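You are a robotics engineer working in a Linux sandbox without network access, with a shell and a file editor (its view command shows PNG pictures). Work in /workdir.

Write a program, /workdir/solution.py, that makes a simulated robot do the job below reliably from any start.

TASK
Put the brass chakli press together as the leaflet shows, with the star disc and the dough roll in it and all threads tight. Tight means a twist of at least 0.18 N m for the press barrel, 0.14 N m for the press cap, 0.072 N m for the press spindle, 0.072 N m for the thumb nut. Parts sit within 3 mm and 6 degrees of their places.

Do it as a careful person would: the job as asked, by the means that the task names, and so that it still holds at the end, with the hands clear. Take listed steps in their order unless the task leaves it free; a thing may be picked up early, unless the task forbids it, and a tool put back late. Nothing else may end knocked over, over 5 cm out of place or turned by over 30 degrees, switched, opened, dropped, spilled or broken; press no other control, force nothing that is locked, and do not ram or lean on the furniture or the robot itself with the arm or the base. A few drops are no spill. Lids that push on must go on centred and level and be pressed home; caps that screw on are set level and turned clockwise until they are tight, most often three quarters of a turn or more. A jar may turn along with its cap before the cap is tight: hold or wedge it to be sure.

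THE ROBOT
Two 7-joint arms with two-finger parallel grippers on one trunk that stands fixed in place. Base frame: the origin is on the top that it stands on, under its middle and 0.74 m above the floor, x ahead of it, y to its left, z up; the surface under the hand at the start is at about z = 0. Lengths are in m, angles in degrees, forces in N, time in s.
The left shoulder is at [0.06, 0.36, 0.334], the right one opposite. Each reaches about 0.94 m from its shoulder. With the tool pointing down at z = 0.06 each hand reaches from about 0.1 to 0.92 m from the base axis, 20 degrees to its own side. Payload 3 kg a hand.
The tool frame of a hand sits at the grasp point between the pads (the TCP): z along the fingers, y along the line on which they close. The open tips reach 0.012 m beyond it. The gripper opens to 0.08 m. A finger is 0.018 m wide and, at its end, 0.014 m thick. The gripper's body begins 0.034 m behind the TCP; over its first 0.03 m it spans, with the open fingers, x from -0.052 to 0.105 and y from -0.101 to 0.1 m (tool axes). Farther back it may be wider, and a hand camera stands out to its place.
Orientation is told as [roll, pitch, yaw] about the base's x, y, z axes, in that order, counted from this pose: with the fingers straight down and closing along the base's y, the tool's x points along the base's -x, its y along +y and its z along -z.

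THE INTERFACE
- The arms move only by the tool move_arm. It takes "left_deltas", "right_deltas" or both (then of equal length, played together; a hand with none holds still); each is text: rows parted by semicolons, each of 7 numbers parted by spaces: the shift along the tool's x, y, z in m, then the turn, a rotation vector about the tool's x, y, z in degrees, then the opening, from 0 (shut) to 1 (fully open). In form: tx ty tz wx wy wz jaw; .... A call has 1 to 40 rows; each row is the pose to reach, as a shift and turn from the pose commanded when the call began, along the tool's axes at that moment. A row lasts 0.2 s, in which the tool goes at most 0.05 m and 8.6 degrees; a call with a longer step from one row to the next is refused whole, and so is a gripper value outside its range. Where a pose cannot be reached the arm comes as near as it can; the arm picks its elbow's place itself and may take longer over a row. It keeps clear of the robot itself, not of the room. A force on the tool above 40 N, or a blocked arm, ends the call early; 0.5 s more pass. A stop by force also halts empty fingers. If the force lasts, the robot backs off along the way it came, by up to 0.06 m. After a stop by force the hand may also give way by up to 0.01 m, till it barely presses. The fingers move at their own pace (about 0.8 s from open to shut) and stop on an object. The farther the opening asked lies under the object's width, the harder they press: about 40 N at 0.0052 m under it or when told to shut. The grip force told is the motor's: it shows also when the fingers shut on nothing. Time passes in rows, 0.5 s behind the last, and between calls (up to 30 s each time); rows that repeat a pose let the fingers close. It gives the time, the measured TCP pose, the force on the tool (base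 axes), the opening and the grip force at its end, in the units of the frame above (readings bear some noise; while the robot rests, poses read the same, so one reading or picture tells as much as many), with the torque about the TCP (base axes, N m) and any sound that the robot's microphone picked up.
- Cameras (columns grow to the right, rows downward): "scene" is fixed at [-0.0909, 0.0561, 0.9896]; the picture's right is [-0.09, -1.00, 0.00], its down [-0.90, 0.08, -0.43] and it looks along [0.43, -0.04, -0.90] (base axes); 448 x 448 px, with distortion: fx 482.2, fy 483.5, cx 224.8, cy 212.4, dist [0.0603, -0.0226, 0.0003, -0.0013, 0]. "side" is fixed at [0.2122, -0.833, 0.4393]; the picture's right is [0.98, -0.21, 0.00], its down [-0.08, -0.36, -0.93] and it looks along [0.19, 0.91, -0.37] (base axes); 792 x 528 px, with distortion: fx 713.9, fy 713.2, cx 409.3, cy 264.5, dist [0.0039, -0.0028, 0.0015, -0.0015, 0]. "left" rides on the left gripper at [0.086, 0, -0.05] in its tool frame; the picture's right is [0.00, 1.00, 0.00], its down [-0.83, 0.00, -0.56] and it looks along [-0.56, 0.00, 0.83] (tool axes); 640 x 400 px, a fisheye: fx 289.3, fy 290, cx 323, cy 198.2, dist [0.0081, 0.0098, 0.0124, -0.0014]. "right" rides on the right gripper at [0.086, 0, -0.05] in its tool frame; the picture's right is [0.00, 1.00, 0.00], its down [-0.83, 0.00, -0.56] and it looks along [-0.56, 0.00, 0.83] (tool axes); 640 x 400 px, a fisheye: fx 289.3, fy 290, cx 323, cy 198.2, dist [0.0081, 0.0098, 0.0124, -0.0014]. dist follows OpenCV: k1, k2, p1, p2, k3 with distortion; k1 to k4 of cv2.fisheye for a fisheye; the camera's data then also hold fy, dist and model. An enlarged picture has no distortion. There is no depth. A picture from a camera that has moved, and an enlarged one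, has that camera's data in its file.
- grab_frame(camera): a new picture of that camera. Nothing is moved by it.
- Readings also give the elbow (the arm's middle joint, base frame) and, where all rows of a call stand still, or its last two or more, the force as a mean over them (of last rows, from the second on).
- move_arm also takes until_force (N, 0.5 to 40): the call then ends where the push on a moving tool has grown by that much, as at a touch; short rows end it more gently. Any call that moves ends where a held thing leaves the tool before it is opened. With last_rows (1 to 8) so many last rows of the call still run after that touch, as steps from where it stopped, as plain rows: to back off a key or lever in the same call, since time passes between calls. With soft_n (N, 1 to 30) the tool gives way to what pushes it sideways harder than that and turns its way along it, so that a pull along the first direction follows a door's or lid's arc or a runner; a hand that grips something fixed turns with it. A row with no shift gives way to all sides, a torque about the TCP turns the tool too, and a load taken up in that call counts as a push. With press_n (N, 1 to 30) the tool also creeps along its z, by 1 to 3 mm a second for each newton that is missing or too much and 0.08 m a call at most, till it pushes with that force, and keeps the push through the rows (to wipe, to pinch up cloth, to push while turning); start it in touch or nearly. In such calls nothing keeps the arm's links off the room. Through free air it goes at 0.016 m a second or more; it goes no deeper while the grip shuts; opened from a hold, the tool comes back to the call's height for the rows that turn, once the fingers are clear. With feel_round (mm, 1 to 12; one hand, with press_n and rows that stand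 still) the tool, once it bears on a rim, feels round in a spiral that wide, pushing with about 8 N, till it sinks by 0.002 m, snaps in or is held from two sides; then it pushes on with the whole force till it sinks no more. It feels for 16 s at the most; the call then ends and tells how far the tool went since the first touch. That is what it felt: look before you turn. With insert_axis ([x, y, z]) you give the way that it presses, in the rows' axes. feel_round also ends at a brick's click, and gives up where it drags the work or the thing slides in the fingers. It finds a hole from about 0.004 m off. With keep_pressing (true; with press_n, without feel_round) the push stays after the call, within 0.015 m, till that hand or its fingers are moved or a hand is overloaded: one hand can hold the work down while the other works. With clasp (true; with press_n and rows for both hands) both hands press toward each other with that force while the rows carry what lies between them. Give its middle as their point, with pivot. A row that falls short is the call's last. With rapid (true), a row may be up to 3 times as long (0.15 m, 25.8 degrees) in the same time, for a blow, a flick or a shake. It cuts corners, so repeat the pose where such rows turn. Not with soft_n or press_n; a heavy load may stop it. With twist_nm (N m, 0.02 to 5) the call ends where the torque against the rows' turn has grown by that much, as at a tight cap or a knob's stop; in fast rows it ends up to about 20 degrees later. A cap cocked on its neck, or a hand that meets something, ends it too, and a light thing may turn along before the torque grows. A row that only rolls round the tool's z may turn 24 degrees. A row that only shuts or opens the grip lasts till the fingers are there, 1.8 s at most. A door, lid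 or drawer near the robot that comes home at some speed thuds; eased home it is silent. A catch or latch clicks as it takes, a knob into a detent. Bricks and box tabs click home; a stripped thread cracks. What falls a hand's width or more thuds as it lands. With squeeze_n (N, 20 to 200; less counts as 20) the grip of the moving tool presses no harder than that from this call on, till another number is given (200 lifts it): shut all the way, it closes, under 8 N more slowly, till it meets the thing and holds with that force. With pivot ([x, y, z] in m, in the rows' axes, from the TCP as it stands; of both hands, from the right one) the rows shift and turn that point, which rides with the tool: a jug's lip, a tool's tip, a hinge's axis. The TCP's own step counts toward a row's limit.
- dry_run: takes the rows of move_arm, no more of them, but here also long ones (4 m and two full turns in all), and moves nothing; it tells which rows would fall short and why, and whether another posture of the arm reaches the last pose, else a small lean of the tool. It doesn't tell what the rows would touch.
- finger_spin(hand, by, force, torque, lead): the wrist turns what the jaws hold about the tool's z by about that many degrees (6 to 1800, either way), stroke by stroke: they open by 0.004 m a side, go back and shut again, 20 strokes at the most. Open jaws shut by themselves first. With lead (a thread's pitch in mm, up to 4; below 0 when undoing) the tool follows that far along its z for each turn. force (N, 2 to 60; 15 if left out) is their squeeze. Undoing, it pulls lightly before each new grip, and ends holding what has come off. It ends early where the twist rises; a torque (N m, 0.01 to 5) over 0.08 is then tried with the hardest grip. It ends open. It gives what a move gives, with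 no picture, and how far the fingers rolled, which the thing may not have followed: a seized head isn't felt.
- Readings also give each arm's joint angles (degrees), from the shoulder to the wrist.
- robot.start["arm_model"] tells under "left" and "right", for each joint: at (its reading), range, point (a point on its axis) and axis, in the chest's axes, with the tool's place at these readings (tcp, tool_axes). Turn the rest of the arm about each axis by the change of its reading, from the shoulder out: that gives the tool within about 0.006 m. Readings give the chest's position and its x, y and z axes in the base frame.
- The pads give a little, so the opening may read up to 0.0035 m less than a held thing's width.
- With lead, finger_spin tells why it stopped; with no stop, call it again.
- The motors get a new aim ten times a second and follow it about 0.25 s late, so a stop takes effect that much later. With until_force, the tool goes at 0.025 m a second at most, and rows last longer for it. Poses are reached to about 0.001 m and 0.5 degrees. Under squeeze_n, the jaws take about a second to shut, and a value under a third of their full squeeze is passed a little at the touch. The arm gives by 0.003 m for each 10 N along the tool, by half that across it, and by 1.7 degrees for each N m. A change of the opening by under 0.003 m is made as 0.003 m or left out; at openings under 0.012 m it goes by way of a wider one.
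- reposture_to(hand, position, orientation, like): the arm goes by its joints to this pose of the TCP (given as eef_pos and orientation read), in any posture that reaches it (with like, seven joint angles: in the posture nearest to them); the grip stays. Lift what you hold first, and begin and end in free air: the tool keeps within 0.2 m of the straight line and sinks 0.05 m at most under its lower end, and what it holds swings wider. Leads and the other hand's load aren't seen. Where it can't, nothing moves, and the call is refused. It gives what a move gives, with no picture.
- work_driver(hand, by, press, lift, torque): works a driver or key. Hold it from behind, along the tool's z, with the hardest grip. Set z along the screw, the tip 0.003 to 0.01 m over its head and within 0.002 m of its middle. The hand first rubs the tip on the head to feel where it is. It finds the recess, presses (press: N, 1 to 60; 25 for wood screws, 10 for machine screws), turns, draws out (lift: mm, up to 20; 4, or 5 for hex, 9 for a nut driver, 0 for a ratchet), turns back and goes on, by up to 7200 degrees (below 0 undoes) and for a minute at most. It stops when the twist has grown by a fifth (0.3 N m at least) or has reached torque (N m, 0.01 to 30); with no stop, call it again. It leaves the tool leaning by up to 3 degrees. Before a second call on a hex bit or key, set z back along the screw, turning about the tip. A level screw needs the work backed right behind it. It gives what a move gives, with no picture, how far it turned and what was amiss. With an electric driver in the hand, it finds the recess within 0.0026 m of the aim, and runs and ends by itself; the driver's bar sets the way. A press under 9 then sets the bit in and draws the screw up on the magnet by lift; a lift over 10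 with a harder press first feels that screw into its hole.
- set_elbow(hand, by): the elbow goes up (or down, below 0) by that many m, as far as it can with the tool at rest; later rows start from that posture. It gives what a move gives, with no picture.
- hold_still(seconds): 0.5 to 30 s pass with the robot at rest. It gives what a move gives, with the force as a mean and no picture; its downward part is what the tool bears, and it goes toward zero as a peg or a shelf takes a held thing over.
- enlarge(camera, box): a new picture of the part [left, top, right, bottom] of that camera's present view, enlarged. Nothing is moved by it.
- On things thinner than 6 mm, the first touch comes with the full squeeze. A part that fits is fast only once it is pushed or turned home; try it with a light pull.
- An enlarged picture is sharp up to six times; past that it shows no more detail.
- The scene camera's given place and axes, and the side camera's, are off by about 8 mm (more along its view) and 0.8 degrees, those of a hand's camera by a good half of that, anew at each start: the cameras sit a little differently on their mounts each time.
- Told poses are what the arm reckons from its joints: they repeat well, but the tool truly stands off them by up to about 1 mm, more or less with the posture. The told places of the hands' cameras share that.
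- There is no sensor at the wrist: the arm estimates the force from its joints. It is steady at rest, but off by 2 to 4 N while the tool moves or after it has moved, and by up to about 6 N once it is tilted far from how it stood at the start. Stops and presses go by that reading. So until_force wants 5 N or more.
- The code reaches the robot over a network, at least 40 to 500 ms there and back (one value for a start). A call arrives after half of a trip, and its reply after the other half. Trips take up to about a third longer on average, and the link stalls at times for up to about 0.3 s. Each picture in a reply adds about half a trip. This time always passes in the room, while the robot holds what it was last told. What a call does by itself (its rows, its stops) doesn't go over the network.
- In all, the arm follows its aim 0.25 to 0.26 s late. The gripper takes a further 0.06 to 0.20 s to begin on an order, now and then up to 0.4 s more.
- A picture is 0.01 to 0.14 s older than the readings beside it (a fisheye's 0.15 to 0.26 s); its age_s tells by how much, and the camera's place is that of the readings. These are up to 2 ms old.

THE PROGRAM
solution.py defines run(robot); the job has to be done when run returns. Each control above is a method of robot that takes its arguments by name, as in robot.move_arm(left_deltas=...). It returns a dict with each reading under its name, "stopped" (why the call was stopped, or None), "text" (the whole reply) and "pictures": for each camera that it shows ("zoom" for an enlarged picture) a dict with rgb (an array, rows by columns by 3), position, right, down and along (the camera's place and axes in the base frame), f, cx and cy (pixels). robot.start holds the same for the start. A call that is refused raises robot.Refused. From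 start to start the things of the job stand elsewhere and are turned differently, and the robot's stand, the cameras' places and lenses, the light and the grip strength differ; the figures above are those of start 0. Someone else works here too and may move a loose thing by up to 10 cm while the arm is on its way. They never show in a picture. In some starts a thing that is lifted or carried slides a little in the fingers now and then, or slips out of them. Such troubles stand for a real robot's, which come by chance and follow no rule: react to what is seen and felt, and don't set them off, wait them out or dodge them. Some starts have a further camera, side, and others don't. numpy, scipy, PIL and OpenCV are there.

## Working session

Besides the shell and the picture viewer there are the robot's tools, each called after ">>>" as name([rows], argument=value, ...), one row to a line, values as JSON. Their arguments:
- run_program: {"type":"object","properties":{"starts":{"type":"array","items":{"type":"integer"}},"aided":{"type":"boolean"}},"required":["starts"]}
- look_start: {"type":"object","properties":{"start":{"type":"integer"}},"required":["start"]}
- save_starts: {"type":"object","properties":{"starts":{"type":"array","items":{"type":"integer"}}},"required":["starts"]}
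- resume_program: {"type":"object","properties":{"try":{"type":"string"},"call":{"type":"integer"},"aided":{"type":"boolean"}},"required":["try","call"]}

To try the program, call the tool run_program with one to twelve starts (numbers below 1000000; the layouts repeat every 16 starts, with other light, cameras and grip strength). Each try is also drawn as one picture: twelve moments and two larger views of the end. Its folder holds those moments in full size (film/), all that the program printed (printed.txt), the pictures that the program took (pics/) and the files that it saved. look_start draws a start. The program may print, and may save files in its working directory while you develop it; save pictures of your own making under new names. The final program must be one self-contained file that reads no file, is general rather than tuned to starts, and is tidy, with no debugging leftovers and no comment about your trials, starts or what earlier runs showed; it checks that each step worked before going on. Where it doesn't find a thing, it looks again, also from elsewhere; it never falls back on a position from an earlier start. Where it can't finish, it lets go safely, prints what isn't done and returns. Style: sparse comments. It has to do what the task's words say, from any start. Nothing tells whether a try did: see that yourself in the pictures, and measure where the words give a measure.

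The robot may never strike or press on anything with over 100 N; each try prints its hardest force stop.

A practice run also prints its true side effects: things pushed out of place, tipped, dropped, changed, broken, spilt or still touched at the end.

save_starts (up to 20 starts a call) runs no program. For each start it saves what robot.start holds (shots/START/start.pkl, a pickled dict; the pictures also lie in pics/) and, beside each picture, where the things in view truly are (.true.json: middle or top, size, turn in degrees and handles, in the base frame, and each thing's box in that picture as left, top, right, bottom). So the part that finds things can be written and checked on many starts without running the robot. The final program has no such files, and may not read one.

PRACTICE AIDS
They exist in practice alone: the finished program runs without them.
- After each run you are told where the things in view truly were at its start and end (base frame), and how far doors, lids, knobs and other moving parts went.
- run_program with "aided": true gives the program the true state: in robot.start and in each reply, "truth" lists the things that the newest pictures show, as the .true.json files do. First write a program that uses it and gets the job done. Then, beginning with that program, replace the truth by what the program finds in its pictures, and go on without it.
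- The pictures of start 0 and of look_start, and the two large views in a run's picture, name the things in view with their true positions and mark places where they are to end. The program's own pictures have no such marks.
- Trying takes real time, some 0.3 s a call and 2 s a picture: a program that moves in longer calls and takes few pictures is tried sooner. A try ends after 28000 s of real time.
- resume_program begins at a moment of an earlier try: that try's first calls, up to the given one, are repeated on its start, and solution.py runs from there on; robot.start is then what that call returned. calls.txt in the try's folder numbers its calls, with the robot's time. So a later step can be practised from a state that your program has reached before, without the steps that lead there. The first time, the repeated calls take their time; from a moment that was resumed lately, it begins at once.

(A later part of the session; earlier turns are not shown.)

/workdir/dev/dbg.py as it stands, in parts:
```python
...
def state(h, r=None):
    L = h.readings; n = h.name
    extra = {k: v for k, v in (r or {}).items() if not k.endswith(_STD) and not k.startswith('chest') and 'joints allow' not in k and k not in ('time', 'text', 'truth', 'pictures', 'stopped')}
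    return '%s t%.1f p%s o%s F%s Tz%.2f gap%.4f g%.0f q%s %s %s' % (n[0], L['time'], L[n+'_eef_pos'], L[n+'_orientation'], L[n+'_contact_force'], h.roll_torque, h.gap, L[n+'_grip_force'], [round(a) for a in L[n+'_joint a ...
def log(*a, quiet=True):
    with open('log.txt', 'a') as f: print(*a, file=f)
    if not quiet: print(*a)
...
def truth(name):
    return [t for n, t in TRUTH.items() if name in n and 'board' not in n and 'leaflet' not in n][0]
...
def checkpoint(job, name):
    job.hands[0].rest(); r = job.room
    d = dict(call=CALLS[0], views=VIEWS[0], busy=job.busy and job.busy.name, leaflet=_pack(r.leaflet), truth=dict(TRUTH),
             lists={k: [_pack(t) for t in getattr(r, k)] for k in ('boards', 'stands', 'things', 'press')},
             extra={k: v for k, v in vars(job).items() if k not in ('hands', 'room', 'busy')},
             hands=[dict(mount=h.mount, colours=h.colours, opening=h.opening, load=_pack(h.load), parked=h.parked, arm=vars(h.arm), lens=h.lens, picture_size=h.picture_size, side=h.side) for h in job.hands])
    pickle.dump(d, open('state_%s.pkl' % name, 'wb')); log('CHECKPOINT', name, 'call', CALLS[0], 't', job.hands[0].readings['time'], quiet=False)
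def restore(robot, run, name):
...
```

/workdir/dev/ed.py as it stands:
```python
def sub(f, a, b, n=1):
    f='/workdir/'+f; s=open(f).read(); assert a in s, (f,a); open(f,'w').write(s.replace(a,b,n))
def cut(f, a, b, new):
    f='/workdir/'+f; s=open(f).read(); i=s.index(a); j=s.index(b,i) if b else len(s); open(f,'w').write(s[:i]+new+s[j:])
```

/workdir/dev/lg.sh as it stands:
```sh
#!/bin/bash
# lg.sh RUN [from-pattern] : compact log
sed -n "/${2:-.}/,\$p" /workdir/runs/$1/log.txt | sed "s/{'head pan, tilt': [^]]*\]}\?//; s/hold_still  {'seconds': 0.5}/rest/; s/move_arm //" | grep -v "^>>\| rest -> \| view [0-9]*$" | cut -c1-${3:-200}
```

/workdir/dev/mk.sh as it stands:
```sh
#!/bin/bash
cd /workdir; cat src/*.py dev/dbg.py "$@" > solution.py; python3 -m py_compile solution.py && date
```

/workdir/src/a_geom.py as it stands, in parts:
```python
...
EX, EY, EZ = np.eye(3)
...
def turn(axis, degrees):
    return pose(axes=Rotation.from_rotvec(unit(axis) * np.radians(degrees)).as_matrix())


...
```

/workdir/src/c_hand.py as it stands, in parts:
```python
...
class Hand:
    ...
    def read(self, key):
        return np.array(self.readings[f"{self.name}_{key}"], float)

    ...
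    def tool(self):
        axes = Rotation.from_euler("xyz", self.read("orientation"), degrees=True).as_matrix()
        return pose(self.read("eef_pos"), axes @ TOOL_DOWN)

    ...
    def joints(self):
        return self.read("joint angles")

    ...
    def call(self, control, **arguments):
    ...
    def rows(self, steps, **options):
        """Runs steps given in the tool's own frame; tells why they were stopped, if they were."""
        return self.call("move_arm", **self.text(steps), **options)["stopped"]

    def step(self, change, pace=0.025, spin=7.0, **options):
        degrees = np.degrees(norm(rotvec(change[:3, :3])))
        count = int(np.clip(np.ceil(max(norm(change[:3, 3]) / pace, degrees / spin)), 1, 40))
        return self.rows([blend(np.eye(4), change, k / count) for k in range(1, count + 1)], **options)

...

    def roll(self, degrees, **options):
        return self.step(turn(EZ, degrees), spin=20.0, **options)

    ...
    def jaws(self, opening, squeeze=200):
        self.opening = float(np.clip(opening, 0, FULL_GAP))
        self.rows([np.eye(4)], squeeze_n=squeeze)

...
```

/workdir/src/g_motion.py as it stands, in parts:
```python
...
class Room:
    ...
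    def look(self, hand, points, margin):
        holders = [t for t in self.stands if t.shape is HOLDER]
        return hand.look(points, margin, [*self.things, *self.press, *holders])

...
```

```bash
cd /workdir; dev/lg.sh 010_start12 . 200 | tail -66
```

```text
   #100 1 rows to 0 0 0 0 0 0 1 {'squeeze_n': 200} -> r t140.2 p[0.2854, 0.0296, 0.1053] o[0.2, -0.4, 0.1] F[0.1, 0.2, -1.0] Tz-0.00 gap0.0796 g0 q[66, 10, -5, 147, 2, 23, 59]  
   #101 reposture_to   -> r t143.5 p[0.3873, -0.12, 0.1269] o[0.1, -0.1, 80.0] F[1.0, -0.5, -0.2] Tz-0.14 gap0.0796 g0 q[44, 0, -8, 155, 1, 24, -44]  
   #104 reposture_to   -> r t148.2 p[0.3878, -0.1204, 0.1268] o[-0.1, -0.3, -20.1] F[-0.1, -0.6, -1.6] Tz0.04 gap0.0796 g0 q[43, 0, -6, 155, -1, 24, 57]  
      fit(inspect) barrel     foot [ 357.6 -153.9   32.8] lean 89.9 axis [0.661 0.751 0.002] head 140.9 q 0.48
<< inspect 0.3s barrel     foot [417.1 -86.3  33. ] lean 90.1 axis [-0.661 -0.751 -0.002] head -131.4 q 0.48
<< plan_pick 0.8s barrel     foot [417.1 -86.3  33. ] lean 90.1 axis [-0.661 -0.751 -0.002] head -131.4 q 0.48 | pick right cost 3.8 around 0 slant 70 open 66
   #107 1 rows to 0 0 0 0 0 0 0.82 {'squeeze_n': 200} -> r t151.4 p[0.3878, -0.1204, 0.1267] o[-0.1, -0.3, -20.0] F[-0.1, -0.3, -1.7] Tz0.03 gap0.0656 g0 q[43, 0, -6, 155, -1, 24, 57]  
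   #108 reposture_to   -> r t155.2 p[0.3565, -0.1549, 0.1998] o[0.2, -20.1, 48.7] F[0.4, -0.5, -1.6] Tz-0.18 gap0.0656 g0 q[-50, -17, 66, 150, -124, -31, 101]  
   #109 reposture_to   -> r t157.1 p[0.3562, -0.1552, 0.0796] o[-0.1, -20.4, 48.7] F[1.2, 0.0, -0.5] Tz-0.19 gap0.0656 g0 q[-37, 21, 52, 153, -126, 5, 88]  
      fit(pick_up) barrel     foot [416.5 -86.5  33.7] lean 90.1 axis [-0.663 -0.748 -0.001] head -135.3 q 0.72
      fit(pick_up) barrel     foot [417.  -86.3  33.3] lean 90.2 axis [-0.664 -0.748 -0.004] head -168.8 q 0.57
   #112 9 rows to -0.0005 0.0001 0.041 0.15 0.18 0.2 0.82 {'until_force': 8.0} -> r t160.9 p[0.366, -0.1438, 0.042] o[-0.1, -19.9, 48.7] F[-1.2, -0.3, -1.4] Tz-0.21 gap0.0656 g0 q[-32, 31, 47, 149, -1
   #113 4 rows to 0.0003 -0 0.0064 0.15 -0.32 0.2 0.82 {'until_force': 8.0} -> r t162.3 p[0.3672, -0.1422, 0.0359] o[-0.1, -19.9, 48.1] F[0.2, -1.0, -0.9] Tz-0.27 gap0.0656 g0 q[-32, 33, 47, 149, -129
   #114 2 rows to 0.0002 -0.0002 0.003 -0.06 -0.32 -0.37 0.82 {'until_force': 8.0} -> r t163.5 p[0.3679, -0.1421, 0.0326] o[-0.1, -20.5, 48.6] F[0.4, -1.4, -1.4] Tz-0.29 gap0.0656 g0 q[-32, 34, 47, 14
   #115 1 rows to 0 0 0 0 0 0 0 {'squeeze_n': 200} -> r t165.0 p[0.3679, -0.1422, 0.0326] o[-0.1, -20.5, 48.6] F[0.3, -1.4, -1.4] Tz-0.28 gap0.0495 g45 q[-32, 34, 47, 148, -131, 14, 87]  
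   #117 3 rows to -0.0042 -0 -0.0112 0 0 0 0  -> r t167.4 p[0.3675, -0.1424, 0.0444] o[-0.1, -20.4, 48.6] F[0.0, -0.9, -4.2] Tz-0.23 gap0.0495 g45 q[-32, 31, 48, 149, -128, 12, 87]  
   #118 4 rows to -0.0202 -0.0001 -0.0544 0 0 0 0  -> r t168.8 p[0.3676, -0.1418, 0.1029] o[-0.3, -20.7, 48.7] F[-0.3, -1.1, -4.1] Tz-0.11 gap0.0495 g44 q[-32, 14, 48, 153, -115, -1, 81]  
<< pick_up 0.2s 
   #119 reposture_to   -> r t174.5 p[0.4197, -0.1417, 0.3003] o[0.0, 0.0, -3.9] F[0.0, -0.7, -3.5] Tz-0.09 gap0.0495 g44 q[19, -20, 12, 145, 5, 55, 31]  
   #120 reposture_to   -> r t177.1 p[0.3901, -0.0228, 0.1163] o[-0.5, 65.1, 89.4] F[0.9, -1.9, -1.1] Tz-0.09 gap0.0495 g45 q[55, 40, 4, 100, -30, 101, -18]  
      fit(measure_load) barrel     foot [-70.2  -0.1  25.2] lean 110.3 axis [ 0.938  0.001 -0.347] head 179.8 q 0.99
<< measure_load 0.0s barrel     foot [-70.2  -0.1  25.2] lean 110.3 axis [ 0.938  0.001 -0.347] head 179.8 q 0.99
   #123 6 rows to -0.027 0.0003 0.0129 0.04 -0.31 -0.34 0 {'until_force': 6.0} -> r t180.3 p[0.3891, -0.0232, 0.0861] o[0.8, 64.6, 91.0] F[0.9, -1.7, -2.4] Tz-0.21 gap0.0495 g44 q[55, 43, 4, 100, -31,
   #124 4 rows to -0.0055 -0.0006 0.0027 -0.2 0.08 0.39 0 {'until_force': 6.0} -> r t181.7 p[0.3898, -0.0234, 0.0802] o[0.0, 64.6, 89.8] F[0.4, -0.3, -2.9] Tz-0.19 gap0.0495 g45 q[55, 44, 4, 99, -30, 
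   #125 3 rows to -0.003 -0.0002 0.0013 0.09 0.09 -0.12 0 {'until_force': 6.0} -> r t182.9 p[0.3898, -0.0231, 0.0766] o[0.0, 64.6, 89.8] F[1.4, -0.7, -1.9] Tz-0.17 gap0.0495 g45 q[55, 45, 4, 99, -30, 
   #126 1 rows to 0 0 0 0 0 0 0.79 {'squeeze_n': 200} -> r t184.0 p[0.3898, -0.0231, 0.0765] o[-0.3, 65.1, 89.6] F[0.5, -0.8, -0.1] Tz-0.10 gap0.0636 g0 q[55, 45, 4, 98, -31, 98, -17]  
<< let_go 0.0s barrel     foot [389.9 -15.8   2.4] lean 5.1 axis [-0.002 -0.089  0.996] head 89.9 q 0.99
   #127 4 rows to 0 0 -0.05 0 0 0 0.79  -> r t185.4 p[0.39, 0.022, 0.0976] o[-0.2, 65.1, 89.6] F[2.9, -1.3, -0.1] Tz-0.03 gap0.0636 g0 q[57, 48, 5, 88, -30, 105, -18]  
<< set_down 0.2s 
<< plan_pick 0.2s barrel     foot [389.8 -19.8   0. ] lean 0.0 axis [0. 0. 1.] head -0.0 q 0.99 | pick right cost 0.2 around 105 slant 0 open 66
   #128 1 rows to 0 0 0 0 0 0 1 {'squeeze_n': 200} -> r t186.7 p[0.39, 0.0222, 0.0979] o[0.0, 64.6, 89.8] F[2.3, -0.8, -1.0] Tz-0.06 gap0.0796 g0 q[57, 48, 5, 89, -29, 104, -18]  
   #129 reposture_to   -> r t189.3 p[0.3899, -0.0199, 0.1599] o[0.2, -0.1, 80.0] F[0.8, -0.4, -1.1] Tz-0.15 gap0.0796 g0 q[36, 4, 10, 142, -1, 33, -33]  
   #132 reposture_to   -> r t193.8 p[0.3898, -0.0198, 0.1599] o[0.1, -0.1, -20.2] F[-0.7, 0.5, -0.7] Tz-0.06 gap0.0796 g0 q[40, 4, 6, 142, -1, 33, 67]  
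      fit(inspect) barrel     foot [389.6 -16.8  -0. ] lean 0.1 axis [ 0.001 -0.001  1.   ] head 4.2 q 0.80
<< inspect 0.3s barrel     foot [389.6 -16.8  -0. ] lean 0.1 axis [ 0.001 -0.001  1.   ] head 0.0 q 0.66
<< plan_pick 0.2s barrel     foot [389.6 -16.8  -0. ] lean 0.1 axis [ 0.001 -0.001  1.   ] head 0.0 q 0.66 | pick right cost 0.2 around 105 slant 0 open 66
   #135 1 rows to 0 0 0 0 0 0 0.82 {'squeeze_n': 200} -> r t196.5 p[0.3898, -0.0198, 0.1599] o[0.1, -0.1, -20.1] F[-0.6, 0.6, -0.5] Tz-0.05 gap0.0656 g0 q[40, 4, 6, 142, -1, 33, 67]  
   #136 reposture_to   -> r t200.2 p[0.3898, -0.0173, 0.1279] o[-0.1, 0.1, 104.9] F[-0.7, 0.0, 0.0] Tz-0.06 gap0.0656 g0 q[29, 10, 16, 142, -6, 29, -54]  
      fit(pick_up) barrel     foot [389.7 -17.   -0.5] lean 0.3 axis [0.    0.006 1.   ] head -0.0 q 0.72
      fit(pick_up) barrel     foot [389.6 -16.9  -0.1] lean 0.1 axis [0.001 0.001 1.   ] head -0.2 q 0.75
   #139 9 rows to -0.0005 0 0.041 -0.17 -0.08 0.01 0.82 {'until_force': 8.0} -> r t204.1 p[0.3891, -0.0163, 0.0871] o[0.3, -0.2, 104.8] F[0.0, 0.1, -0.5] Tz-0.19 gap0.0656 g0 q[30, 16, 15, 142, -10, 2
   #140 4 rows to 0.0005 -0.0003 0.0063 0.23 0.22 0.01 0.82 {'until_force': 8.0} -> r t205.5 p[0.39, -0.0164, 0.0805] o[0.3, -0.2, 104.8] F[0.4, 0.5, 0.0] Tz-0.16 gap0.0656 g0 q[30, 17, 14, 141, -10, 
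   #141 2 rows to 0.0003 0.0004 0.0026 0.23 0.22 0.01 0.82 {'until_force': 8.0} -> r t206.5 p[0.3893, -0.0167, 0.0782] o[-0.2, 0.4, 104.8] F[0.4, -0.1, -0.9] Tz-0.16 gap0.0656 g0 q[31, 17, 13, 142, -1
   #142 1 rows to 0 0 0 0 0 0 0 {'squeeze_n': 200} -> r t208.2 p[0.3894, -0.0167, 0.0783] o[-0.1, 0.3, 104.8] F[0.7, -0.8, -0.8] Tz-0.17 gap0.0495 g45 q[31, 17, 14, 142, -12, 22, -50]  
   #144 2 rows to 0.0001 -0 -0.012 0 0 0 0  -> r t210.4 p[0.389, -0.0176, 0.0904] o[-0.1, 0.4, 104.8] F[0.6, -0.1, -1.3] Tz0.07 gap0.0495 g45 q[30, 15, 14, 142, -10, 24, -51]  
   #145 4 rows to 0.0004 -0.0001 -0.058 0 0 0 0  -> r t212.0 p[0.3891, -0.0179, 0.1486] o[-0.1, 0.3, 104.8] F[0.5, -0.2, -3.5] Tz-0.05 gap0.0495 g45 q[28, 6, 17, 142, -4, 32, -55]  
<< pick_up 0.1s 
<< fetch 3.4s 
   #146 reposture_to   -> r t214.3 p[0.2852, 0.031, 0.2029] o[-0.3, 0.3, 140.0] F[0.2, -0.9, -1.4] Tz-0.03 gap0.0495 g44 q[35, -5, 26, 146, 3, 39, -82]  
   #149 reposture_to   -> r t219.3 p[0.285, 0.0311, 0.2025] o[-0.4, -0.2, 20.3] F[-0.2, -0.6, -2.4] Tz-0.04 gap0.0495 g44 q[28, -5, 33, 145, 4, 39, 37]  
      fit(measure_load) barrel     foot [-0.4  0.1 78.5] lean 179.8 axis [ 0.003 -0.001 -1.   ] head -75.0 q 0.54
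<< measure_load 0.1s barrel     foot [-0.4  0.1 78.5] lean 179.8 axis [ 0.003 -0.001 -1.   ] head -75.0 q 0.54
      fit(aim) ring       foot [284.8  31.1  -0.1] lean 0.0 axis [-0. -0.  1.] head 0.0 q 0.85
<< aim 0.3s ring       foot [284.8  31.1  -0.1] lean 0.0 axis [-0. -0.  1.] head 0.0 q 0.85
CHECKPOINT barrel_aimed call 152 t 221.9
   #153 20 rows to 0.0007 0.0008 0.0993 -0.36 0.37 -0 0 {'until_force': 8.0} -> r t226.5 p[0.2847, 0.0315, 0.1027] o[0.1, -0.2, 19.9] F[0.6, -1.2, -4.2] Tz-0.16 gap0.0495 g45 q[29, 12, 29, 147, -14, 2
   #154 3 rows to 0.0002 -0.0003 0.0052 0.14 0.37 0 0 {'until_force': 8.0} -> r t227.7 p[0.2847, 0.0313, 0.098] o[0.2, 0.3, 19.9] F[-0.1, -0.8, -4.5] Tz-0.13 gap0.0495 g45 q[29, 13, 29, 146, -14, 23, 
   #155 3 rows to 0.0002 -0.0003 0.0034 0.24 -0.13 -0 0 {'until_force': 8.0} -> r t229.1 p[0.2853, 0.0301, 0.0944] o[-0.3, 0.4, 19.9] F[1.1, -0.4, -3.8] Tz-0.04 gap0.0495 g45 q[30, 13, 28, 146, -16, 2
<< lower 0.0s 
touch False
CHECKPOINT barrel_over call 156 t 230.2
   #157 1 rows to 0 0.0002 0.0029 -0.26 -0.23 0 0 {'until_force': 8.0} -> r t231.1 p[0.2847, 0.0309, 0.0919] o[0.2, 0.3, 19.9] F[0.6, -0.2, -3.9] Tz-0.05 gap0.0495 g45 q[30, 14, 28, 146, -16, 22, 51] 
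   #158 4 rows to -0 0.0001 0.0063 0.24 -0.13 -0 0 {'until_force': 8.0} -> r t232.6 p[0.2843, 0.0311, 0.0877] o[0.1, -0.1, 19.9] F[-0.5, -0.9, -3.8] Tz-0.08 gap0.0495 g45 q[30, 14, 27, 146, -18, 22, 5
<< lower 0.0s 
touch True
CHECKPOINT barrel_on call 161 t 235.0
```

```bash
cd /workdir && cat >> dev/dbg.py <<'EOF'
def tell(h, *names):
    h.call('grab_frame', camera='scene') if 0 else h.look(h.tool[:3, 3] - (0, 0, 0.03), 0.07)
    for n in names:
        t = truth(n); log('  truth', {k: v for k, v in t.items() if k not in ('size', 'box')}, quiet=False)
EOF
cat > dev/e7.py <<'EOF'
def run(robot):
    job = restore(robot, '010_start12', 'barrel_on'); room = job.room; h = job.busy
    tell(h, 'ring', 'barrel')
    for k in range(3):
        r = h.call('finger_spin', hand=h.name, by=360, force=30, torque=0.2, lead=2.0); print(r['text'][-500:] if k == 0 else '', state(h, r))
        tell(h, 'ring', 'barrel')
EOF
dev/mk.sh dev/e7.py
```

```text
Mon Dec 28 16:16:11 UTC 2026
```

>>> resume_program(try="runs/010_start12", call=161, aided=true)

```text
start 12: the program ran to its end; ended at 326 s after 7 calls; force stops 0; side effects: none; picture: runs/011_start12/film.png
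truly, at the start (base frame, m): press ring middle [0.285, 0.03, 0.007], turned -90.0 degrees; star disc middle [0.365, 0.245, 0.023], turned -90.0 degrees; dough roll middle [0.279, 0.235, 0.033], turned 11.0 degrees; press piston middle [0.229, 0.332, 0.025], turned -54.0 degrees; press crank middle [0.401, -0.197, 0.03], turned 25.0 degrees; press barrel middle [0.387, -0.121, 0.033], turned 62.0 degrees; press cap middle [0.245, -0.13, 0.022], turned 158.0 degrees; press spindle middle [0.36, -0.25, 0.059], turned 90.0 degrees; thumb nut middle [0.228, -0.23, 0.017], turned -64.0 degrees; chakli press leaflet middle [0.581, 0.002, 0.133], turned -91.0 degrees; sieve disc middle [0.365, 0.175, 0.023], turned -90.0 degrees; white crank board middle [0.305, -0.185, 0.022], turned -90.0 degrees; ribbon disc middle [0.365, 0.315, 0.023], turned -90.0 degrees; white disc board middle [0.305, 0.245, 0.011], turned -90.0 degrees
truly, at the end (base frame, m): press ring middle [0.286, 0.032, 0.007], turned -86.0 degrees; star disc middle [0.287, 0.032, 0.004], turned 170.0 degrees; dough roll middle [0.279, 0.235, 0.033], turned 11.0 degrees; press piston middle [0.229, 0.332, 0.025], turned -54.0 degrees; press crank middle [0.401, -0.197, 0.03], turned 25.0 degrees; press barrel middle [0.286, 0.032, 0.05], turned 7.0 degrees; press cap middle [0.245, -0.13, 0.022], turned 158.0 degrees; press spindle middle [0.36, -0.25, 0.059], turned 90.0 degrees; thumb nut middle [0.228, -0.23, 0.017], turned -64.0 degrees; sieve disc middle [0.365, 0.175, 0.023], turned -90.0 degrees; white disc board middle [0.305, 0.245, 0.011], turned -90.0 degrees; white crank board middle [0.305, -0.185, 0.022], turned -90.0 degrees; chakli press leaflet middle [0.581, 0.002, 0.133], turned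 -91.0 degrees; ribbon disc middle [0.365, 0.315, 0.023], turned -90.0 degrees
  truth {'name': 'press ring', 'centre': [0.285, 0.03, 0.007], 'yaw': -90.0, 'tilt': 0, 'foot_top_z': [0.0, 0.014]}
  truth {'name': 'press barrel', 'centre': [0.285, 0.03, 0.054], 'yaw': 5.0, 'tilt': 0, 'foot_top_z': [0.009, 0.099]}
: [0.2844, 0.0301, 0.0859]
right_orientation: [-0.3, 0.4, 20.0]
right_contact_force: [0.3, -0.1, 0.1]
right_mean force: [0.25, -0.21, -0.03]
right_wrist_torque: [-0.06, -0.09, 0.08]
right_finger_gap: 0.0746
right_grip_force: 0.1
right_joint angles: [34.7, 14.1, 22.8, 146.1, -14.6, 22.0, 50.7]
right_elbow: [0.1661, -0.2481, 0.6219]
chest position: [-0.0002, -0.0001, 0.334]
chest axes: [[1.0, 0.0, 0.0], [0.0, 1.0, 0.0], [0.0, 0.0, 1.0]]
head pan, tilt: [12.6, 68.8]
fingers rolled: 360.0
strokes: 3 r t264.6 p[0.2844, 0.0301, 0.0859] o[-0.3, 0.4, 20.0] F[0.3, -0.1, 0.1] Tz-0.08 gap0.0746 g0 q[35, 14, 23, 146, -15, 22, 51]  {'head pan, tilt': [12.6, 68.8], 'fingers rolled': 360.0, 'strokes': 3}
  truth {'name': 'press ring', 'centre': [0.284, 0.029, 0.007], 'yaw': -176.0, 'tilt': 0, 'foot_top_z': [0.0, 0.014]}
  truth {'name': 'press barrel', 'centre': [0.284, 0.029, 0.053], 'yaw': 5.0, 'tilt': 0, 'foot_top_z': [0.008, 0.098]}
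 r t295.3 p[0.2855, 0.0297, 0.0838] o[0.0, 0.4, 20.2] F[0.6, -0.7, 0.1] Tz0.09 gap0.0746 g0 q[37, 14, 20, 146, -13, 21, 49]  {'head pan, tilt': [12.6, 68.8], 'fingers rolled': 360.0, 'strokes': 3}
  truth {'name': 'press ring', 'centre': [0.285, 0.029, 0.007], 'yaw': 118.0, 'tilt': 0, 'foot_top_z': [0.0, 0.014]}
  truth {'name': 'press barrel', 'centre': [0.285, 0.029, 0.051], 'yaw': 5.0, 'tilt': 0, 'foot_top_z': [0.006, 0.096]}
 r t325.9 p[0.2853, 0.0321, 0.0837] o[0.1, 1.2, 19.9] F[0.4, 0.2, -1.8] Tz-0.20 gap0.0752 g0 q[38, 14, 20, 146, -11, 22, 48]  {'head pan, tilt': [12.6, 68.8], 'fingers rolled': 360.0, 'strokes': 3}
  truth {'name': 'press ring', 'centre': [0.286, 0.032, 0.007], 'yaw': -86.0, 'tilt': 0, 'foot_top_z': [0.0, 0.014]}
  truth {'name': 'press barrel', 'centre': [0.286, 0.032, 0.05], 'yaw': 7.0, 'tilt': 0, 'foot_top_z': [0.005, 0.095]}
```

```bash
cd /workdir && cat > dev/e7.py <<'EOF'
def yaws(h):
    h.look(h.tool[:3, 3] - (0, 0, 0.03), 0.07); return 'ring %s %s barrel %s %s' % (truth('ring')['yaw'], truth('ring')['centre'], truth('barrel')['yaw'], truth('barrel')['foot_top_z'])
def run(robot):
    job = restore(robot, '010_start12', 'barrel_on'); room = job.room; h = job.busy
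    print(h.arm.low, h.arm.high)
    def back():
        h.jaws(0.06); h.roll(h.arm.low[6] + 15 - h.joints[6]); h.jaws(0); h.rows([np.eye(4)] * 4, press_n=20)
    for k in range(2):
        back(); h.roll(300, press_n=20); log(yaws(h))
    back()
    for k in range(20):
        h.roll(10, press_n=20)
        if k % 4 == 3: log(yaws(h))
    checkpoint(job, 'barrel_tight')
EOF
dev/mk.sh dev/e7.py
```

```text
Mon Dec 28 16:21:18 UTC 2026
```

>>> resume_program(try="runs/010_start12", call=161, aided=true)

```text
start 12: the program ran to its end; ended at 277 s after 42 calls; force stops 0; side effects: press barrel is still touched; picture: runs/012_start12/film.png
truly, at the start (base frame, m): press ring middle [0.285, 0.03, 0.007], turned -90.0 degrees; star disc middle [0.365, 0.245, 0.023], turned -90.0 degrees; dough roll middle [0.279, 0.235, 0.033], turned 11.0 degrees; press piston middle [0.229, 0.332, 0.025], turned -54.0 degrees; press crank middle [0.401, -0.197, 0.03], turned 25.0 degrees; press barrel middle [0.387, -0.121, 0.033], turned 62.0 degrees; press cap middle [0.245, -0.13, 0.022], turned 158.0 degrees; press spindle middle [0.36, -0.25, 0.059], turned 90.0 degrees; thumb nut middle [0.228, -0.23, 0.017], turned -64.0 degrees; chakli press leaflet middle [0.581, 0.002, 0.133], turned -91.0 degrees; sieve disc middle [0.365, 0.175, 0.023], turned -90.0 degrees; white crank board middle [0.305, -0.185, 0.022], turned -90.0 degrees; ribbon disc middle [0.365, 0.315, 0.023], turned -90.0 degrees; white disc board middle [0.305, 0.245, 0.011], turned -90.0 degrees
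truly, at the end (base frame, m): press ring middle [0.285, 0.033, 0.007], turned 27.0 degrees; dough roll middle [0.279, 0.235, 0.033], turned 11.0 degrees; press piston middle [0.229, 0.332, 0.025], turned -54.0 degrees; press crank middle [0.401, -0.197, 0.03], turned 25.0 degrees; press barrel middle [0.285, 0.033, 0.054], turned 125.0 degrees; press cap middle [0.245, -0.13, 0.022], turned 158.0 degrees; press spindle middle [0.36, -0.25, 0.059], turned 90.0 degrees; thumb nut middle [0.228, -0.23, 0.017], turned -64.0 degrees; sieve disc middle [0.365, 0.175, 0.023], turned -90.0 degrees; white disc board middle [0.305, 0.245, 0.011], turned -90.0 degrees; white crank board middle [0.305, -0.185, 0.022], turned -90.0 degrees; chakli press leaflet middle [0.581, 0.002, 0.133], turned -91.0 degrees; ribbon disc middle [0.365, 0.315, 0.023], turned -90.0 degrees
[-164.  -99. -164.    6. -164.  -33. -209.] [164.  99. 164. 174. 164. 179. 119.]
CHECKPOINT barrel_tight call 203 t 276.5
```

```bash
cd /workdir; dev/lg.sh $(ls runs | tail -1) . 220 | sed 's/ 0 0 0 0 0 / /'
```

```text
   #162 1 rows to 0 0.75 {'squeeze_n': 200} -> r t236.1 p[0.2848, 0.031, 0.0877] o[0.1, -0.1, 19.9] F[-0.3, -0.8, -0.9] Tz-0.09 gap0.0596 g0 q[30, 14, 27, 146, -18, 22, 53]  
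   #163 6 rows to 113.1 0.75  -> r t238.5 p[0.2847, 0.0309, 0.0876] o[-0.3, 0.1, -93.3] F[-0.2, -1.2, -0.6] Tz-0.16 gap0.0596 g0 q[125, 27, -58, 143, 49, 32, 119]  
   #164 1 rows to 0 0 {'squeeze_n': 200} -> r t240.0 p[0.2844, 0.031, 0.0875] o[0.0, 0.0, -93.1] F[-0.5, -1.0, -0.6] Tz-0.19 gap0.0495 g45 q[125, 27, -58, 143, 49, 31, 119]  
   #165 4 rows to 0 0 {'press_n': 20} -> r t241.4 p[0.2845, 0.0311, 0.0875] o[0.0, -0.1, -93.2] F[-4.2, -5.6, 19.5] Tz-0.17 gap0.0495 g45 q[125, 27, -58, 143, 49, 31, 119]  
   #166 3 rows to -60 0 {'press_n': 20} -> r t242.9 p[0.2854, 0.0324, 0.0868] o[0.3, 0.0, -33.5] F[-0.2, -2.1, 19.9] Tz0.17 gap0.0495 g45 q[113, 20, -47, 144, 36, 26, 68]  
ring -33.0 [0.285, 0.032, 0.007] barrel 65.0 [0.009, 0.099]
   #168 1 rows to 0 0.75 {'squeeze_n': 200} -> r t244.6 p[0.2854, 0.0325, 0.0867] o[0.2, 0.0, -33.4] F[0.0, -0.5, -0.8] Tz0.01 gap0.0605 g0 q[113, 20, -47, 144, 36, 26, 68]  
   #169 5 rows to 98.2 0.75  -> r t246.2 p[0.284, 0.0307, 0.0797] o[0.0, -0.1, -105.0] F[0.2, -0.6, -1.3] Tz-0.12 gap0.0605 g0 q[138, 46, -70, 140, 69, 46, 119]  {'right hand out of reach, approached as far as 
   #170 1 rows to 0 0 {'squeeze_n': 200} -> r t247.9 p[0.2844, 0.0306, 0.0799] o[0.0, -0.1, -104.9] F[0.5, -0.7, -1.5] Tz-0.13 gap0.0493 g45 q[137, 46, -69, 140, 69, 46, 119]  
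   #171 4 rows to 0 0 {'press_n': 20} -> r t249.3 p[0.2845, 0.0306, 0.0798] o[0.0, -0.1, -104.9] F[-4.6, -4.9, 20.2] Tz-0.15 gap0.0493 g44 q[137, 46, -69, 140, 69, 46, 119]  
   #172 3 rows to -60 0 {'press_n': 20} -> r t250.7 p[0.285, 0.0318, 0.0783] o[0.1, 0.0, -44.9] F[-3.9, -1.7, 18.6] Tz0.16 gap0.0491 g44 q[131, 36, -63, 141, 61, 37, 63]  
ring 26.0 [0.283, 0.033, 0.007] barrel 124.0 [0.009, 0.099]
   #174 1 rows to 0 0.75 {'squeeze_n': 200} -> r t252.4 p[0.2847, 0.0317, 0.0783] o[0.1, 0.0, -44.8] F[0.5, -1.0, -0.5] Tz0.03 gap0.0601 g0 q[132, 37, -64, 141, 62, 38, 63]  
   #175 6 rows to 103.3 0.75  -> r t253.8 p[0.2843, 0.0306, 0.0721] o[0.1, 0.0, -105.8] F[0.1, -1.2, -0.2] Tz-0.04 gap0.0601 g0 q[137, 47, -68, 140, 71, 46, 119]  {'right hand out of reach, approached as far as
   #176 1 rows to 0 0 {'squeeze_n': 200} -> r t256.0 p[0.284, 0.0304, 0.0721] o[0.1, -0.1, -105.2] F[0.5, -0.9, -0.4] Tz-0.02 gap0.0497 g44 q[136, 46, -68, 140, 71, 45, 118]  
   #177 4 rows to 0 0 {'press_n': 20} -> r t257.5 p[0.2838, 0.0312, 0.0721] o[0.1, -0.1, -105.2] F[-5.1, -6.1, 20.1] Tz-0.04 gap0.0497 g45 q[136, 46, -68, 140, 70, 45, 119]  
   #178 1 rows to 10 0 {'press_n': 20} -> r t258.2 p[0.2838, 0.0312, 0.0722] o[0.1, 0.0, -105.2] F[-0.2, -2.0, 0.4] Tz-0.05 gap0.0497 g45 q[136, 46, -68, 140, 70, 45, 119] STOP stopped in row 1 (right hand): th
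   #179 1 rows to 10 0 {'press_n': 20} -> r t259.0 p[0.2838, 0.0312, 0.0722] o[0.1, 0.0, -105.2] F[0.1, -1.7, -0.1] Tz-0.01 gap0.0497 g45 q[136, 46, -68, 140, 70, 45, 119]  {'right hand out of reach, approached
   #180 1 rows to 10 0 {'press_n': 20} -> r t259.9 p[0.2838, 0.0312, 0.0722] o[0.1, 0.0, -105.2] F[0.4, -1.5, -0.1] Tz-0.03 gap0.0497 g45 q[136, 46, -68, 140, 70, 45, 119]  {'right hand out of reach, approached
   #181 1 rows to 10 0 {'press_n': 20} -> r t260.7 p[0.2838, 0.0312, 0.0722] o[0.1, 0.0, -105.2] F[0.5, -1.5, -0.3] Tz-0.03 gap0.0497 g45 q[136, 46, -68, 140, 70, 45, 119]  {'right hand out of reach, approached
ring 27.0 [0.285, 0.033, 0.007] barrel 125.0 [0.009, 0.099]
   #183 1 rows to 10 0 {'press_n': 20} -> r t261.7 p[0.2838, 0.0312, 0.0722] o[0.1, 0.0, -105.2] F[0.2, -1.6, -0.1] Tz-0.02 gap0.0497 g45 q[136, 46, -68, 140, 70, 45, 119]  {'right hand out of reach, approached
   #184 1 rows to 10 0 {'press_n': 20} -> r t262.6 p[0.2838, 0.0312, 0.0722] o[0.1, 0.0, -105.2] F[0.4, -1.6, -0.1] Tz-0.02 gap0.0497 g45 q[136, 46, -68, 140, 70, 45, 119]  {'right hand out of reach, approached
   #185 1 rows to 10 0 {'press_n': 20} -> r t263.4 p[0.2838, 0.0312, 0.0722] o[0.1, 0.0, -105.2] F[0.4, -1.5, -0.2] Tz-0.01 gap0.0497 g45 q[136, 46, -68, 140, 70, 45, 119]  {'right hand out of reach, approached
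   #186 1 rows to 10 0 {'press_n': 20} -> r t264.2 p[0.2838, 0.0312, 0.0722] o[0.1, 0.0, -105.2] F[0.2, -1.6, -0.2] Tz-0.02 gap0.0497 g45 q[136, 46, -68, 140, 70, 45, 119]  {'right hand out of reach, approached
ring 27.0 [0.285, 0.033, 0.007] barrel 125.0 [0.009, 0.099]
   #188 1 rows to 10 0 {'press_n': 20} -> r t265.3 p[0.2838, 0.0312, 0.0722] o[0.1, 0.0, -105.2] F[0.5, -1.6, -0.1] Tz-0.03 gap0.0497 g45 q[136, 46, -68, 140, 70, 45, 119]  {'right hand out of reach, approached
   #189 1 rows to 10 0 {'press_n': 20} -> r t266.1 p[0.2838, 0.0312, 0.0722] o[0.1, 0.0, -105.2] F[0.6, -1.5, -0.1] Tz-0.02 gap0.0497 g45 q[136, 46, -68, 140, 70, 45, 119]  {'right hand out of reach, approached
   #190 1 rows to 10 0 {'press_n': 20} -> r t267.0 p[0.2838, 0.0312, 0.0722] o[0.1, 0.0, -105.2] F[0.4, -1.6, 0.0] Tz-0.02 gap0.0497 g45 q[136, 46, -68, 140, 70, 45, 119]  {'right hand out of reach, approached 
   #191 1 rows to 10 0 {'press_n': 20} -> r t267.8 p[0.2838, 0.0312, 0.0722] o[0.1, 0.0, -105.2] F[0.5, -1.6, -0.2] Tz-0.02 gap0.0497 g45 q[136, 46, -68, 140, 70, 45, 119]  {'right hand out of reach, approached
ring 27.0 [0.285, 0.033, 0.007] barrel 125.0 [0.009, 0.099]
   #193 1 rows to 10 0 {'press_n': 20} -> r t268.8 p[0.2838, 0.0312, 0.0722] o[0.1, 0.0, -105.2] F[0.4, -1.6, -0.3] Tz-0.02 gap0.0497 g45 q[136, 46, -68, 140, 70, 45, 119]  {'right hand out of reach, approached
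   #194 1 rows to 10 0 {'press_n': 20} -> r t269.8 p[0.2838, 0.0312, 0.0722] o[0.1, 0.0, -105.2] F[0.5, -1.7, -0.2] Tz-0.02 gap0.0497 g45 q[136, 46, -68, 140, 70, 45, 119]  {'right hand out of reach, approached
   #195 1 rows to 10 0 {'press_n': 20} -> r t270.6 p[0.2838, 0.0312, 0.0722] o[0.1, 0.0, -105.2] F[0.5, -1.6, -0.2] Tz-0.01 gap0.0497 g45 q[136, 46, -68, 140, 70, 45, 119]  {'right hand out of reach, approached
   #196 1 rows to 10 0 {'press_n': 20} -> r t271.4 p[0.2838, 0.0312, 0.0722] o[0.1, 0.0, -105.2] F[0.5, -1.5, -0.2] Tz-0.02 gap0.0497 g45 q[136, 46, -68, 140, 70, 45, 119]  {'right hand out of reach, approached
ring 27.0 [0.285, 0.033, 0.007] barrel 125.0 [0.009, 0.099]
   #198 1 rows to 10 0 {'press_n': 20} -> r t272.5 p[0.2838, 0.0312, 0.0722] o[0.1, 0.0, -105.2] F[0.6, -1.7, -0.2] Tz-0.03 gap0.0497 g45 q[136, 46, -68, 140, 70, 45, 119]  {'right hand out of reach, approached
   #199 1 rows to 10 0 {'press_n': 20} -> r t273.3 p[0.2838, 0.0312, 0.0722] o[0.1, 0.0, -105.2] F[0.7, -1.5, -0.2] Tz-0.03 gap0.0497 g45 q[136, 46, -68, 140, 70, 45, 119]  {'right hand out of reach, approached
   #200 1 rows to 10 0 {'press_n': 20} -> r t274.2 p[0.2838, 0.0312, 0.0722] o[0.1, 0.0, -105.2] F[0.5, -1.6, 0.0] Tz-0.02 gap0.0497 g45 q[136, 46, -68, 140, 70, 45, 119]  {'right hand out of reach, approached 
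   #201 1 rows to 10 0 {'press_n': 20} -> r t275.0 p[0.2838, 0.0312, 0.0722] o[0.1, 0.0, -105.2] F[0.5, -1.6, 0.0] Tz-0.02 gap0.0497 g45 q[136, 46, -68, 140, 70, 45, 119]  {'right hand out of reach, approached 
ring 27.0 [0.285, 0.033, 0.007] barrel 125.0 [0.009, 0.099]
CHECKPOINT barrel_tight call 203 t 276.5
```

```bash
cd /workdir && cat > /tmp/p.py <<'EOF'
exec(open('/workdir/dev/ed.py').read())
sub('src/c_hand.py','''    def roll(self, degrees, **options):
        return self.step(turn(EZ, degrees), spin=20.0, **options)''','''    def roll(self, degrees, spin=20.0, **options):
        count = int(np.clip(np.ceil(abs(degrees) / spin), 1, 40))
        return self.rows([turn(EZ, degrees * k / count) for k in range(1, count + 1)], **options)''')
EOF
python3 /tmp/p.py; dev/mk.sh dev/e7.py
```

```text
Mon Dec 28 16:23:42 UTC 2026
```

>>> resume_program(try="runs/010_start12", call=161, aided=true)

```text
start 12: the program ran to its end; ended at 287 s after 42 calls; force stops 0; side effects: press barrel is still touched; picture: runs/013_start12/film.png
truly, at the start (base frame, m): press ring middle [0.285, 0.03, 0.007], turned -90.0 degrees; star disc middle [0.365, 0.245, 0.023], turned -90.0 degrees; dough roll middle [0.279, 0.235, 0.033], turned 11.0 degrees; press piston middle [0.229, 0.332, 0.025], turned -54.0 degrees; press crank middle [0.401, -0.197, 0.03], turned 25.0 degrees; press barrel middle [0.387, -0.121, 0.033], turned 62.0 degrees; press cap middle [0.245, -0.13, 0.022], turned 158.0 degrees; press spindle middle [0.36, -0.25, 0.059], turned 90.0 degrees; thumb nut middle [0.228, -0.23, 0.017], turned -64.0 degrees; chakli press leaflet middle [0.581, 0.002, 0.133], turned -91.0 degrees; sieve disc middle [0.365, 0.175, 0.023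], turned -90.0 degrees; white crank board middle [0.305, -0.185, 0.022], turned -90.0 degrees; ribbon disc middle [0.365, 0.315, 0.023], turned -90.0 degrees; white disc board middle [0.305, 0.245, 0.011], turned -90.0 degrees
truly, at the end (base frame, m): press ring middle [0.286, 0.031, 0.007], turned -161.0 degrees; dough roll middle [0.279, 0.235, 0.033], turned 11.0 degrees; press piston middle [0.229, 0.332, 0.025], turned -54.0 degrees; press crank middle [0.401, -0.197, 0.03], turned 25.0 degrees; press barrel middle [0.286, 0.031, 0.05], turned -73.0 degrees; press cap middle [0.245, -0.13, 0.022], turned 158.0 degrees; press spindle middle [0.36, -0.25, 0.059], turned 90.0 degrees; thumb nut middle [0.228, -0.23, 0.017], turned -64.0 degrees; sieve disc middle [0.365, 0.175, 0.023], turned -90.0 degrees; white disc board middle [0.305, 0.245, 0.011], turned -90.0 degrees; white crank board middle [0.305, -0.185, 0.022], turned -90.0 degrees; chakli press leaflet middle [0.581, 0.002, 0.133], turned -91.0 degrees; ribbon disc middle [0.365, 0.315, 0.023], turned -90.0 degrees
[-164.  -99. -164.    6. -164.  -33. -209.] [164.  99. 164. 174. 164. 179. 119.]
CHECKPOINT barrel_tight call 203 t 286.8
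```

```bash
cd /workdir; dev/lg.sh $(ls runs | tail -1) . 180 | sed 's/ 0 0 0 0 0 / /'
```

```text
   #162 1 rows to 0 0.75 {'squeeze_n': 200} -> r t236.1 p[0.2848, 0.031, 0.0877] o[0.1, -0.1, 19.9] F[-0.3, -0.8, -0.9] Tz-0.09 gap0.0596 g0 q[30, 14, 27, 146, -18, 22, 5
   #163 13 rows to 113.1 0.75  -> r t239.3 p[0.2849, 0.0305, 0.088] o[0.0, -0.1, -92.6] F[0.4, -0.3, -0.9] Tz-0.10 gap0.0596 g0 q[-13, 36, 66, 142, -59, 38, -166]  
   #164 1 rows to 0 0 {'squeeze_n': 200} -> r t240.8 p[0.2849, 0.0306, 0.0879] o[-0.1, -0.1, -93.0] F[0.2, -0.3, -0.7] Tz-0.06 gap0.0495 g45 q[-13, 36, 66, 142, -59, 38, 
   #165 4 rows to 0 0 {'press_n': 20} -> r t242.3 p[0.285, 0.0307, 0.0878] o[-0.1, -0.1, -93.0] F[-1.4, -6.1, 19.0] Tz-0.02 gap0.0495 g46 q[-13, 36, 66, 142, -59, 38, -16
   #166 15 rows to -60 0 {'press_n': 20} -> r t246.5 p[0.2851, 0.0315, 0.0856] o[-0.1, -0.3, -32.9] F[-1.5, -3.3, 20.0] Tz-0.04 gap0.0495 g45 q[44, 14, 14, 146, -10, 21, 
ring -91.0 [0.285, 0.031, 0.007] barrel 65.0 [0.007, 0.097]
   #168 1 rows to 0 0.75 {'squeeze_n': 200} -> r t248.4 p[0.285, 0.0316, 0.0856] o[-0.1, -0.2, -32.9] F[0.4, 1.0, -0.4] Tz-0.03 gap0.0594 g0 q[44, 14, 14, 146, -10, 21, 1
   #169 15 rows to 65.8 0.75  -> r t252.0 p[0.2844, 0.0307, 0.0777] o[0.2, 0.0, -98.5] F[-0.8, 0.5, -0.8] Tz0.14 gap0.0594 g0 q[-9, 34, 62, 142, -59, 36, -160]  
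   #170 1 rows to 0 0 {'squeeze_n': 200} -> r t253.6 p[0.2845, 0.0307, 0.0776] o[0.1, 0.0, -98.8] F[-0.6, 0.5, -0.8] Tz0.14 gap0.0497 g45 q[-9, 34, 62, 142, -59, 36, -160
   #171 4 rows to 0 0 {'press_n': 20} -> r t255.1 p[0.2845, 0.0308, 0.0776] o[0.1, 0.0, -98.8] F[-2.3, -5.5, 18.7] Tz0.15 gap0.0497 g45 q[-9, 34, 61, 142, -59, 36, -160] 
   #172 15 rows to -60 0 {'press_n': 20} -> r t259.3 p[0.2861, 0.0313, 0.0753] o[0.1, -0.3, -38.7] F[0.2, -4.6, 19.2] Tz-0.05 gap0.0497 g45 q[50, 15, 8, 146, -8, 19, 104]
ring -92.0 [0.285, 0.032, 0.007] barrel 125.0 [0.006, 0.096]
   #174 1 rows to 0 0.75 {'squeeze_n': 200} -> r t261.2 p[0.286, 0.0314, 0.0752] o[0.1, -0.3, -38.6] F[-0.1, -0.3, 0.0] Tz-0.11 gap0.0596 g0 q[50, 15, 8, 146, -8, 19, 104
   #175 15 rows to 61.7 0.75  -> r t264.8 p[0.2846, 0.0303, 0.0671] o[0.2, -0.1, -100.4] F[-1.5, -0.5, -0.2] Tz-0.03 gap0.0596 g0 q[-6, 34, 58, 141, -60, 34, -158]  
   #176 1 rows to 0 0 {'squeeze_n': 200} -> r t266.4 p[0.2845, 0.0304, 0.0671] o[0.2, -0.1, -100.6] F[-1.6, -0.4, -0.2] Tz-0.04 gap0.0499 g45 q[-6, 34, 58, 141, -60, 34, 
   #177 4 rows to 0 0 {'press_n': 20} -> r t267.8 p[0.2845, 0.0304, 0.067] o[0.2, -0.1, -100.6] F[-3.2, -6.4, 19.2] Tz-0.03 gap0.0499 g45 q[-6, 34, 58, 141, -60, 34, -158
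   #178 1 rows to 10 0 {'press_n': 20} -> r t268.6 p[0.2841, 0.0305, 0.067] o[0.2, -0.1, -110.3] F[-2.9, -5.2, 19.2] Tz-0.08 gap0.0499 g45 q[-5, 33, 57, 141, -58, 33, -14
   #179 1 rows to 10 0 {'press_n': 20} -> r t269.5 p[0.2838, 0.031, 0.0668] o[0.2, -0.1, -120.3] F[-2.6, -5.3, 19.6] Tz-0.12 gap0.0499 g45 q[-3, 32, 56, 142, -57, 32, -14
   #180 1 rows to 10 0 {'press_n': 20} -> r t270.3 p[0.2835, 0.0312, 0.0667] o[0.1, -0.1, -130.4] F[-3.2, -3.9, 18.1] Tz-0.05 gap0.0499 g45 q[-2, 31, 54, 142, -55, 31, -1
   #181 1 rows to 10 0 {'press_n': 20} -> r t271.1 p[0.2834, 0.0318, 0.0667] o[0.1, -0.1, -140.5] F[-4.6, -3.9, 19.3] Tz-0.00 gap0.0499 g45 q[0, 30, 53, 142, -53, 30, -12
ring -92.0 [0.285, 0.032, 0.007] barrel 85.0 [0.005, 0.095]
   #183 1 rows to 10 0 {'press_n': 20} -> r t272.2 p[0.2832, 0.0322, 0.0666] o[0.1, -0.1, -150.2] F[-3.9, -0.4, 17.1] Tz-0.10 gap0.0499 g45 q[1, 29, 52, 142, -52, 29, -11
   #184 1 rows to 10 0 {'press_n': 20} -> r t273.1 p[0.2829, 0.0325, 0.0664] o[0.1, -0.1, -160.3] F[-6.2, -2.4, 20.4] Tz-0.08 gap0.0499 g45 q[3, 28, 50, 142, -50, 28, -10
   #185 1 rows to 10 0 {'press_n': 20} -> r t273.9 p[0.2828, 0.0329, 0.0663] o[0.2, -0.1, -170.5] F[-6.0, -2.4, 21.2] Tz-0.15 gap0.0499 g45 q[5, 27, 48, 142, -48, 27, -95
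   #186 1 rows to 10 0 {'press_n': 20} -> r t274.7 p[0.2828, 0.033, 0.0665] o[0.1, -0.1, 179.6] F[-5.6, 0.4, 19.6] Tz0.02 gap0.0499 g45 q[6, 26, 47, 142, -46, 26, -86]  
ring -93.0 [0.286, 0.032, 0.007] barrel 45.0 [0.005, 0.095]
   #188 1 rows to 10 0 {'press_n': 20} -> r t275.8 p[0.2836, 0.0333, 0.0664] o[0.2, -0.1, 169.8] F[-5.6, 3.6, 17.3] Tz-0.10 gap0.0499 g45 q[8, 26, 45, 143, -44, 26, -78] 
   #189 1 rows to 10 0 {'press_n': 20} -> r t276.6 p[0.2838, 0.0337, 0.0663] o[0.2, -0.1, 159.7] F[-4.4, 1.8, 19.9] Tz-0.11 gap0.0499 g45 q[10, 25, 44, 143, -42, 25, -69]
   #190 1 rows to 10 0 {'press_n': 20} -> r t277.4 p[0.2842, 0.0342, 0.0662] o[0.2, -0.1, 149.7] F[-3.2, 2.5, 19.6] Tz-0.33 gap0.0499 g45 q[12, 24, 42, 143, -41, 24, -60]
   #191 1 rows to 10 0 {'press_n': 20} -> r t278.2 p[0.2853, 0.0334, 0.0661] o[0.1, -0.1, 139.5] F[-1.8, 3.1, 20.3] Tz-0.18 gap0.0499 g45 q[14, 23, 40, 143, -39, 24, -52]
ring -96.0 [0.287, 0.031, 0.007] barrel 5.0 [0.005, 0.095]
   #193 1 rows to 10 0 {'press_n': 20} -> r t279.3 p[0.286, 0.0333, 0.0658] o[0.2, -0.1, 129.7] F[0.0, 2.0, 16.3] Tz-0.15 gap0.0499 g45 q[16, 22, 38, 143, -37, 23, -43]  
   #194 1 rows to 10 0 {'press_n': 20} -> r t280.2 p[0.2858, 0.0322, 0.0659] o[0.1, 0.0, 119.8] F[2.4, -2.6, 23.2] Tz-0.48 gap0.0499 g46 q[18, 22, 36, 144, -35, 22, -34] 
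   #195 1 rows to 10 0 {'press_n': 20} -> r t281.0 p[0.2861, 0.0331, 0.0656] o[-0.3, -0.1, 110.0] F[1.9, 1.3, 15.7] Tz-0.37 gap0.0499 g45 q[20, 21, 34, 144, -34, 21, -25]
   #196 1 rows to 10 0 {'press_n': 20} -> r t281.8 p[0.2862, 0.0332, 0.0654] o[-0.4, -0.1, 99.8] F[-0.9, -1.1, 18.7] Tz-0.33 gap0.0499 g44 q[23, 21, 32, 144, -32, 21, -16
ring -123.0 [0.287, 0.03, 0.007] barrel -34.0 [0.005, 0.095]
   #198 1 rows to 10 0 {'press_n': 20} -> r t283.0 p[0.2865, 0.0334, 0.0652] o[-0.3, -0.3, 89.9] F[0.6, -1.7, 20.1] Tz-0.37 gap0.0499 g45 q[25, 20, 30, 144, -30, 20, -8] 
   #199 1 rows to 10 0 {'press_n': 20} -> r t283.8 p[0.2868, 0.0332, 0.0648] o[-0.2, -0.3, 79.7] F[2.4, 0.5, 16.9] Tz-0.19 gap0.0499 g45 q[27, 20, 28, 144, -28, 20, 1]  
   #200 1 rows to 10 0 {'press_n': 20} -> r t284.6 p[0.2863, 0.0334, 0.0648] o[-0.2, -0.3, 69.6] F[2.8, -1.1, 16.3] Tz-0.28 gap0.0499 g45 q[29, 19, 26, 145, -26, 20, 10] 
   #201 1 rows to 10 0 {'press_n': 20} -> r t285.4 p[0.2866, 0.0338, 0.0649] o[-0.1, -0.2, 59.8] F[-0.1, 0.1, 23.5] Tz-0.21 gap0.0499 g45 q[32, 19, 24, 145, -24, 19, 18] 
ring -161.0 [0.286, 0.031, 0.007] barrel -73.0 [0.005, 0.095]
CHECKPOINT barrel_tight call 203 t 286.8
```

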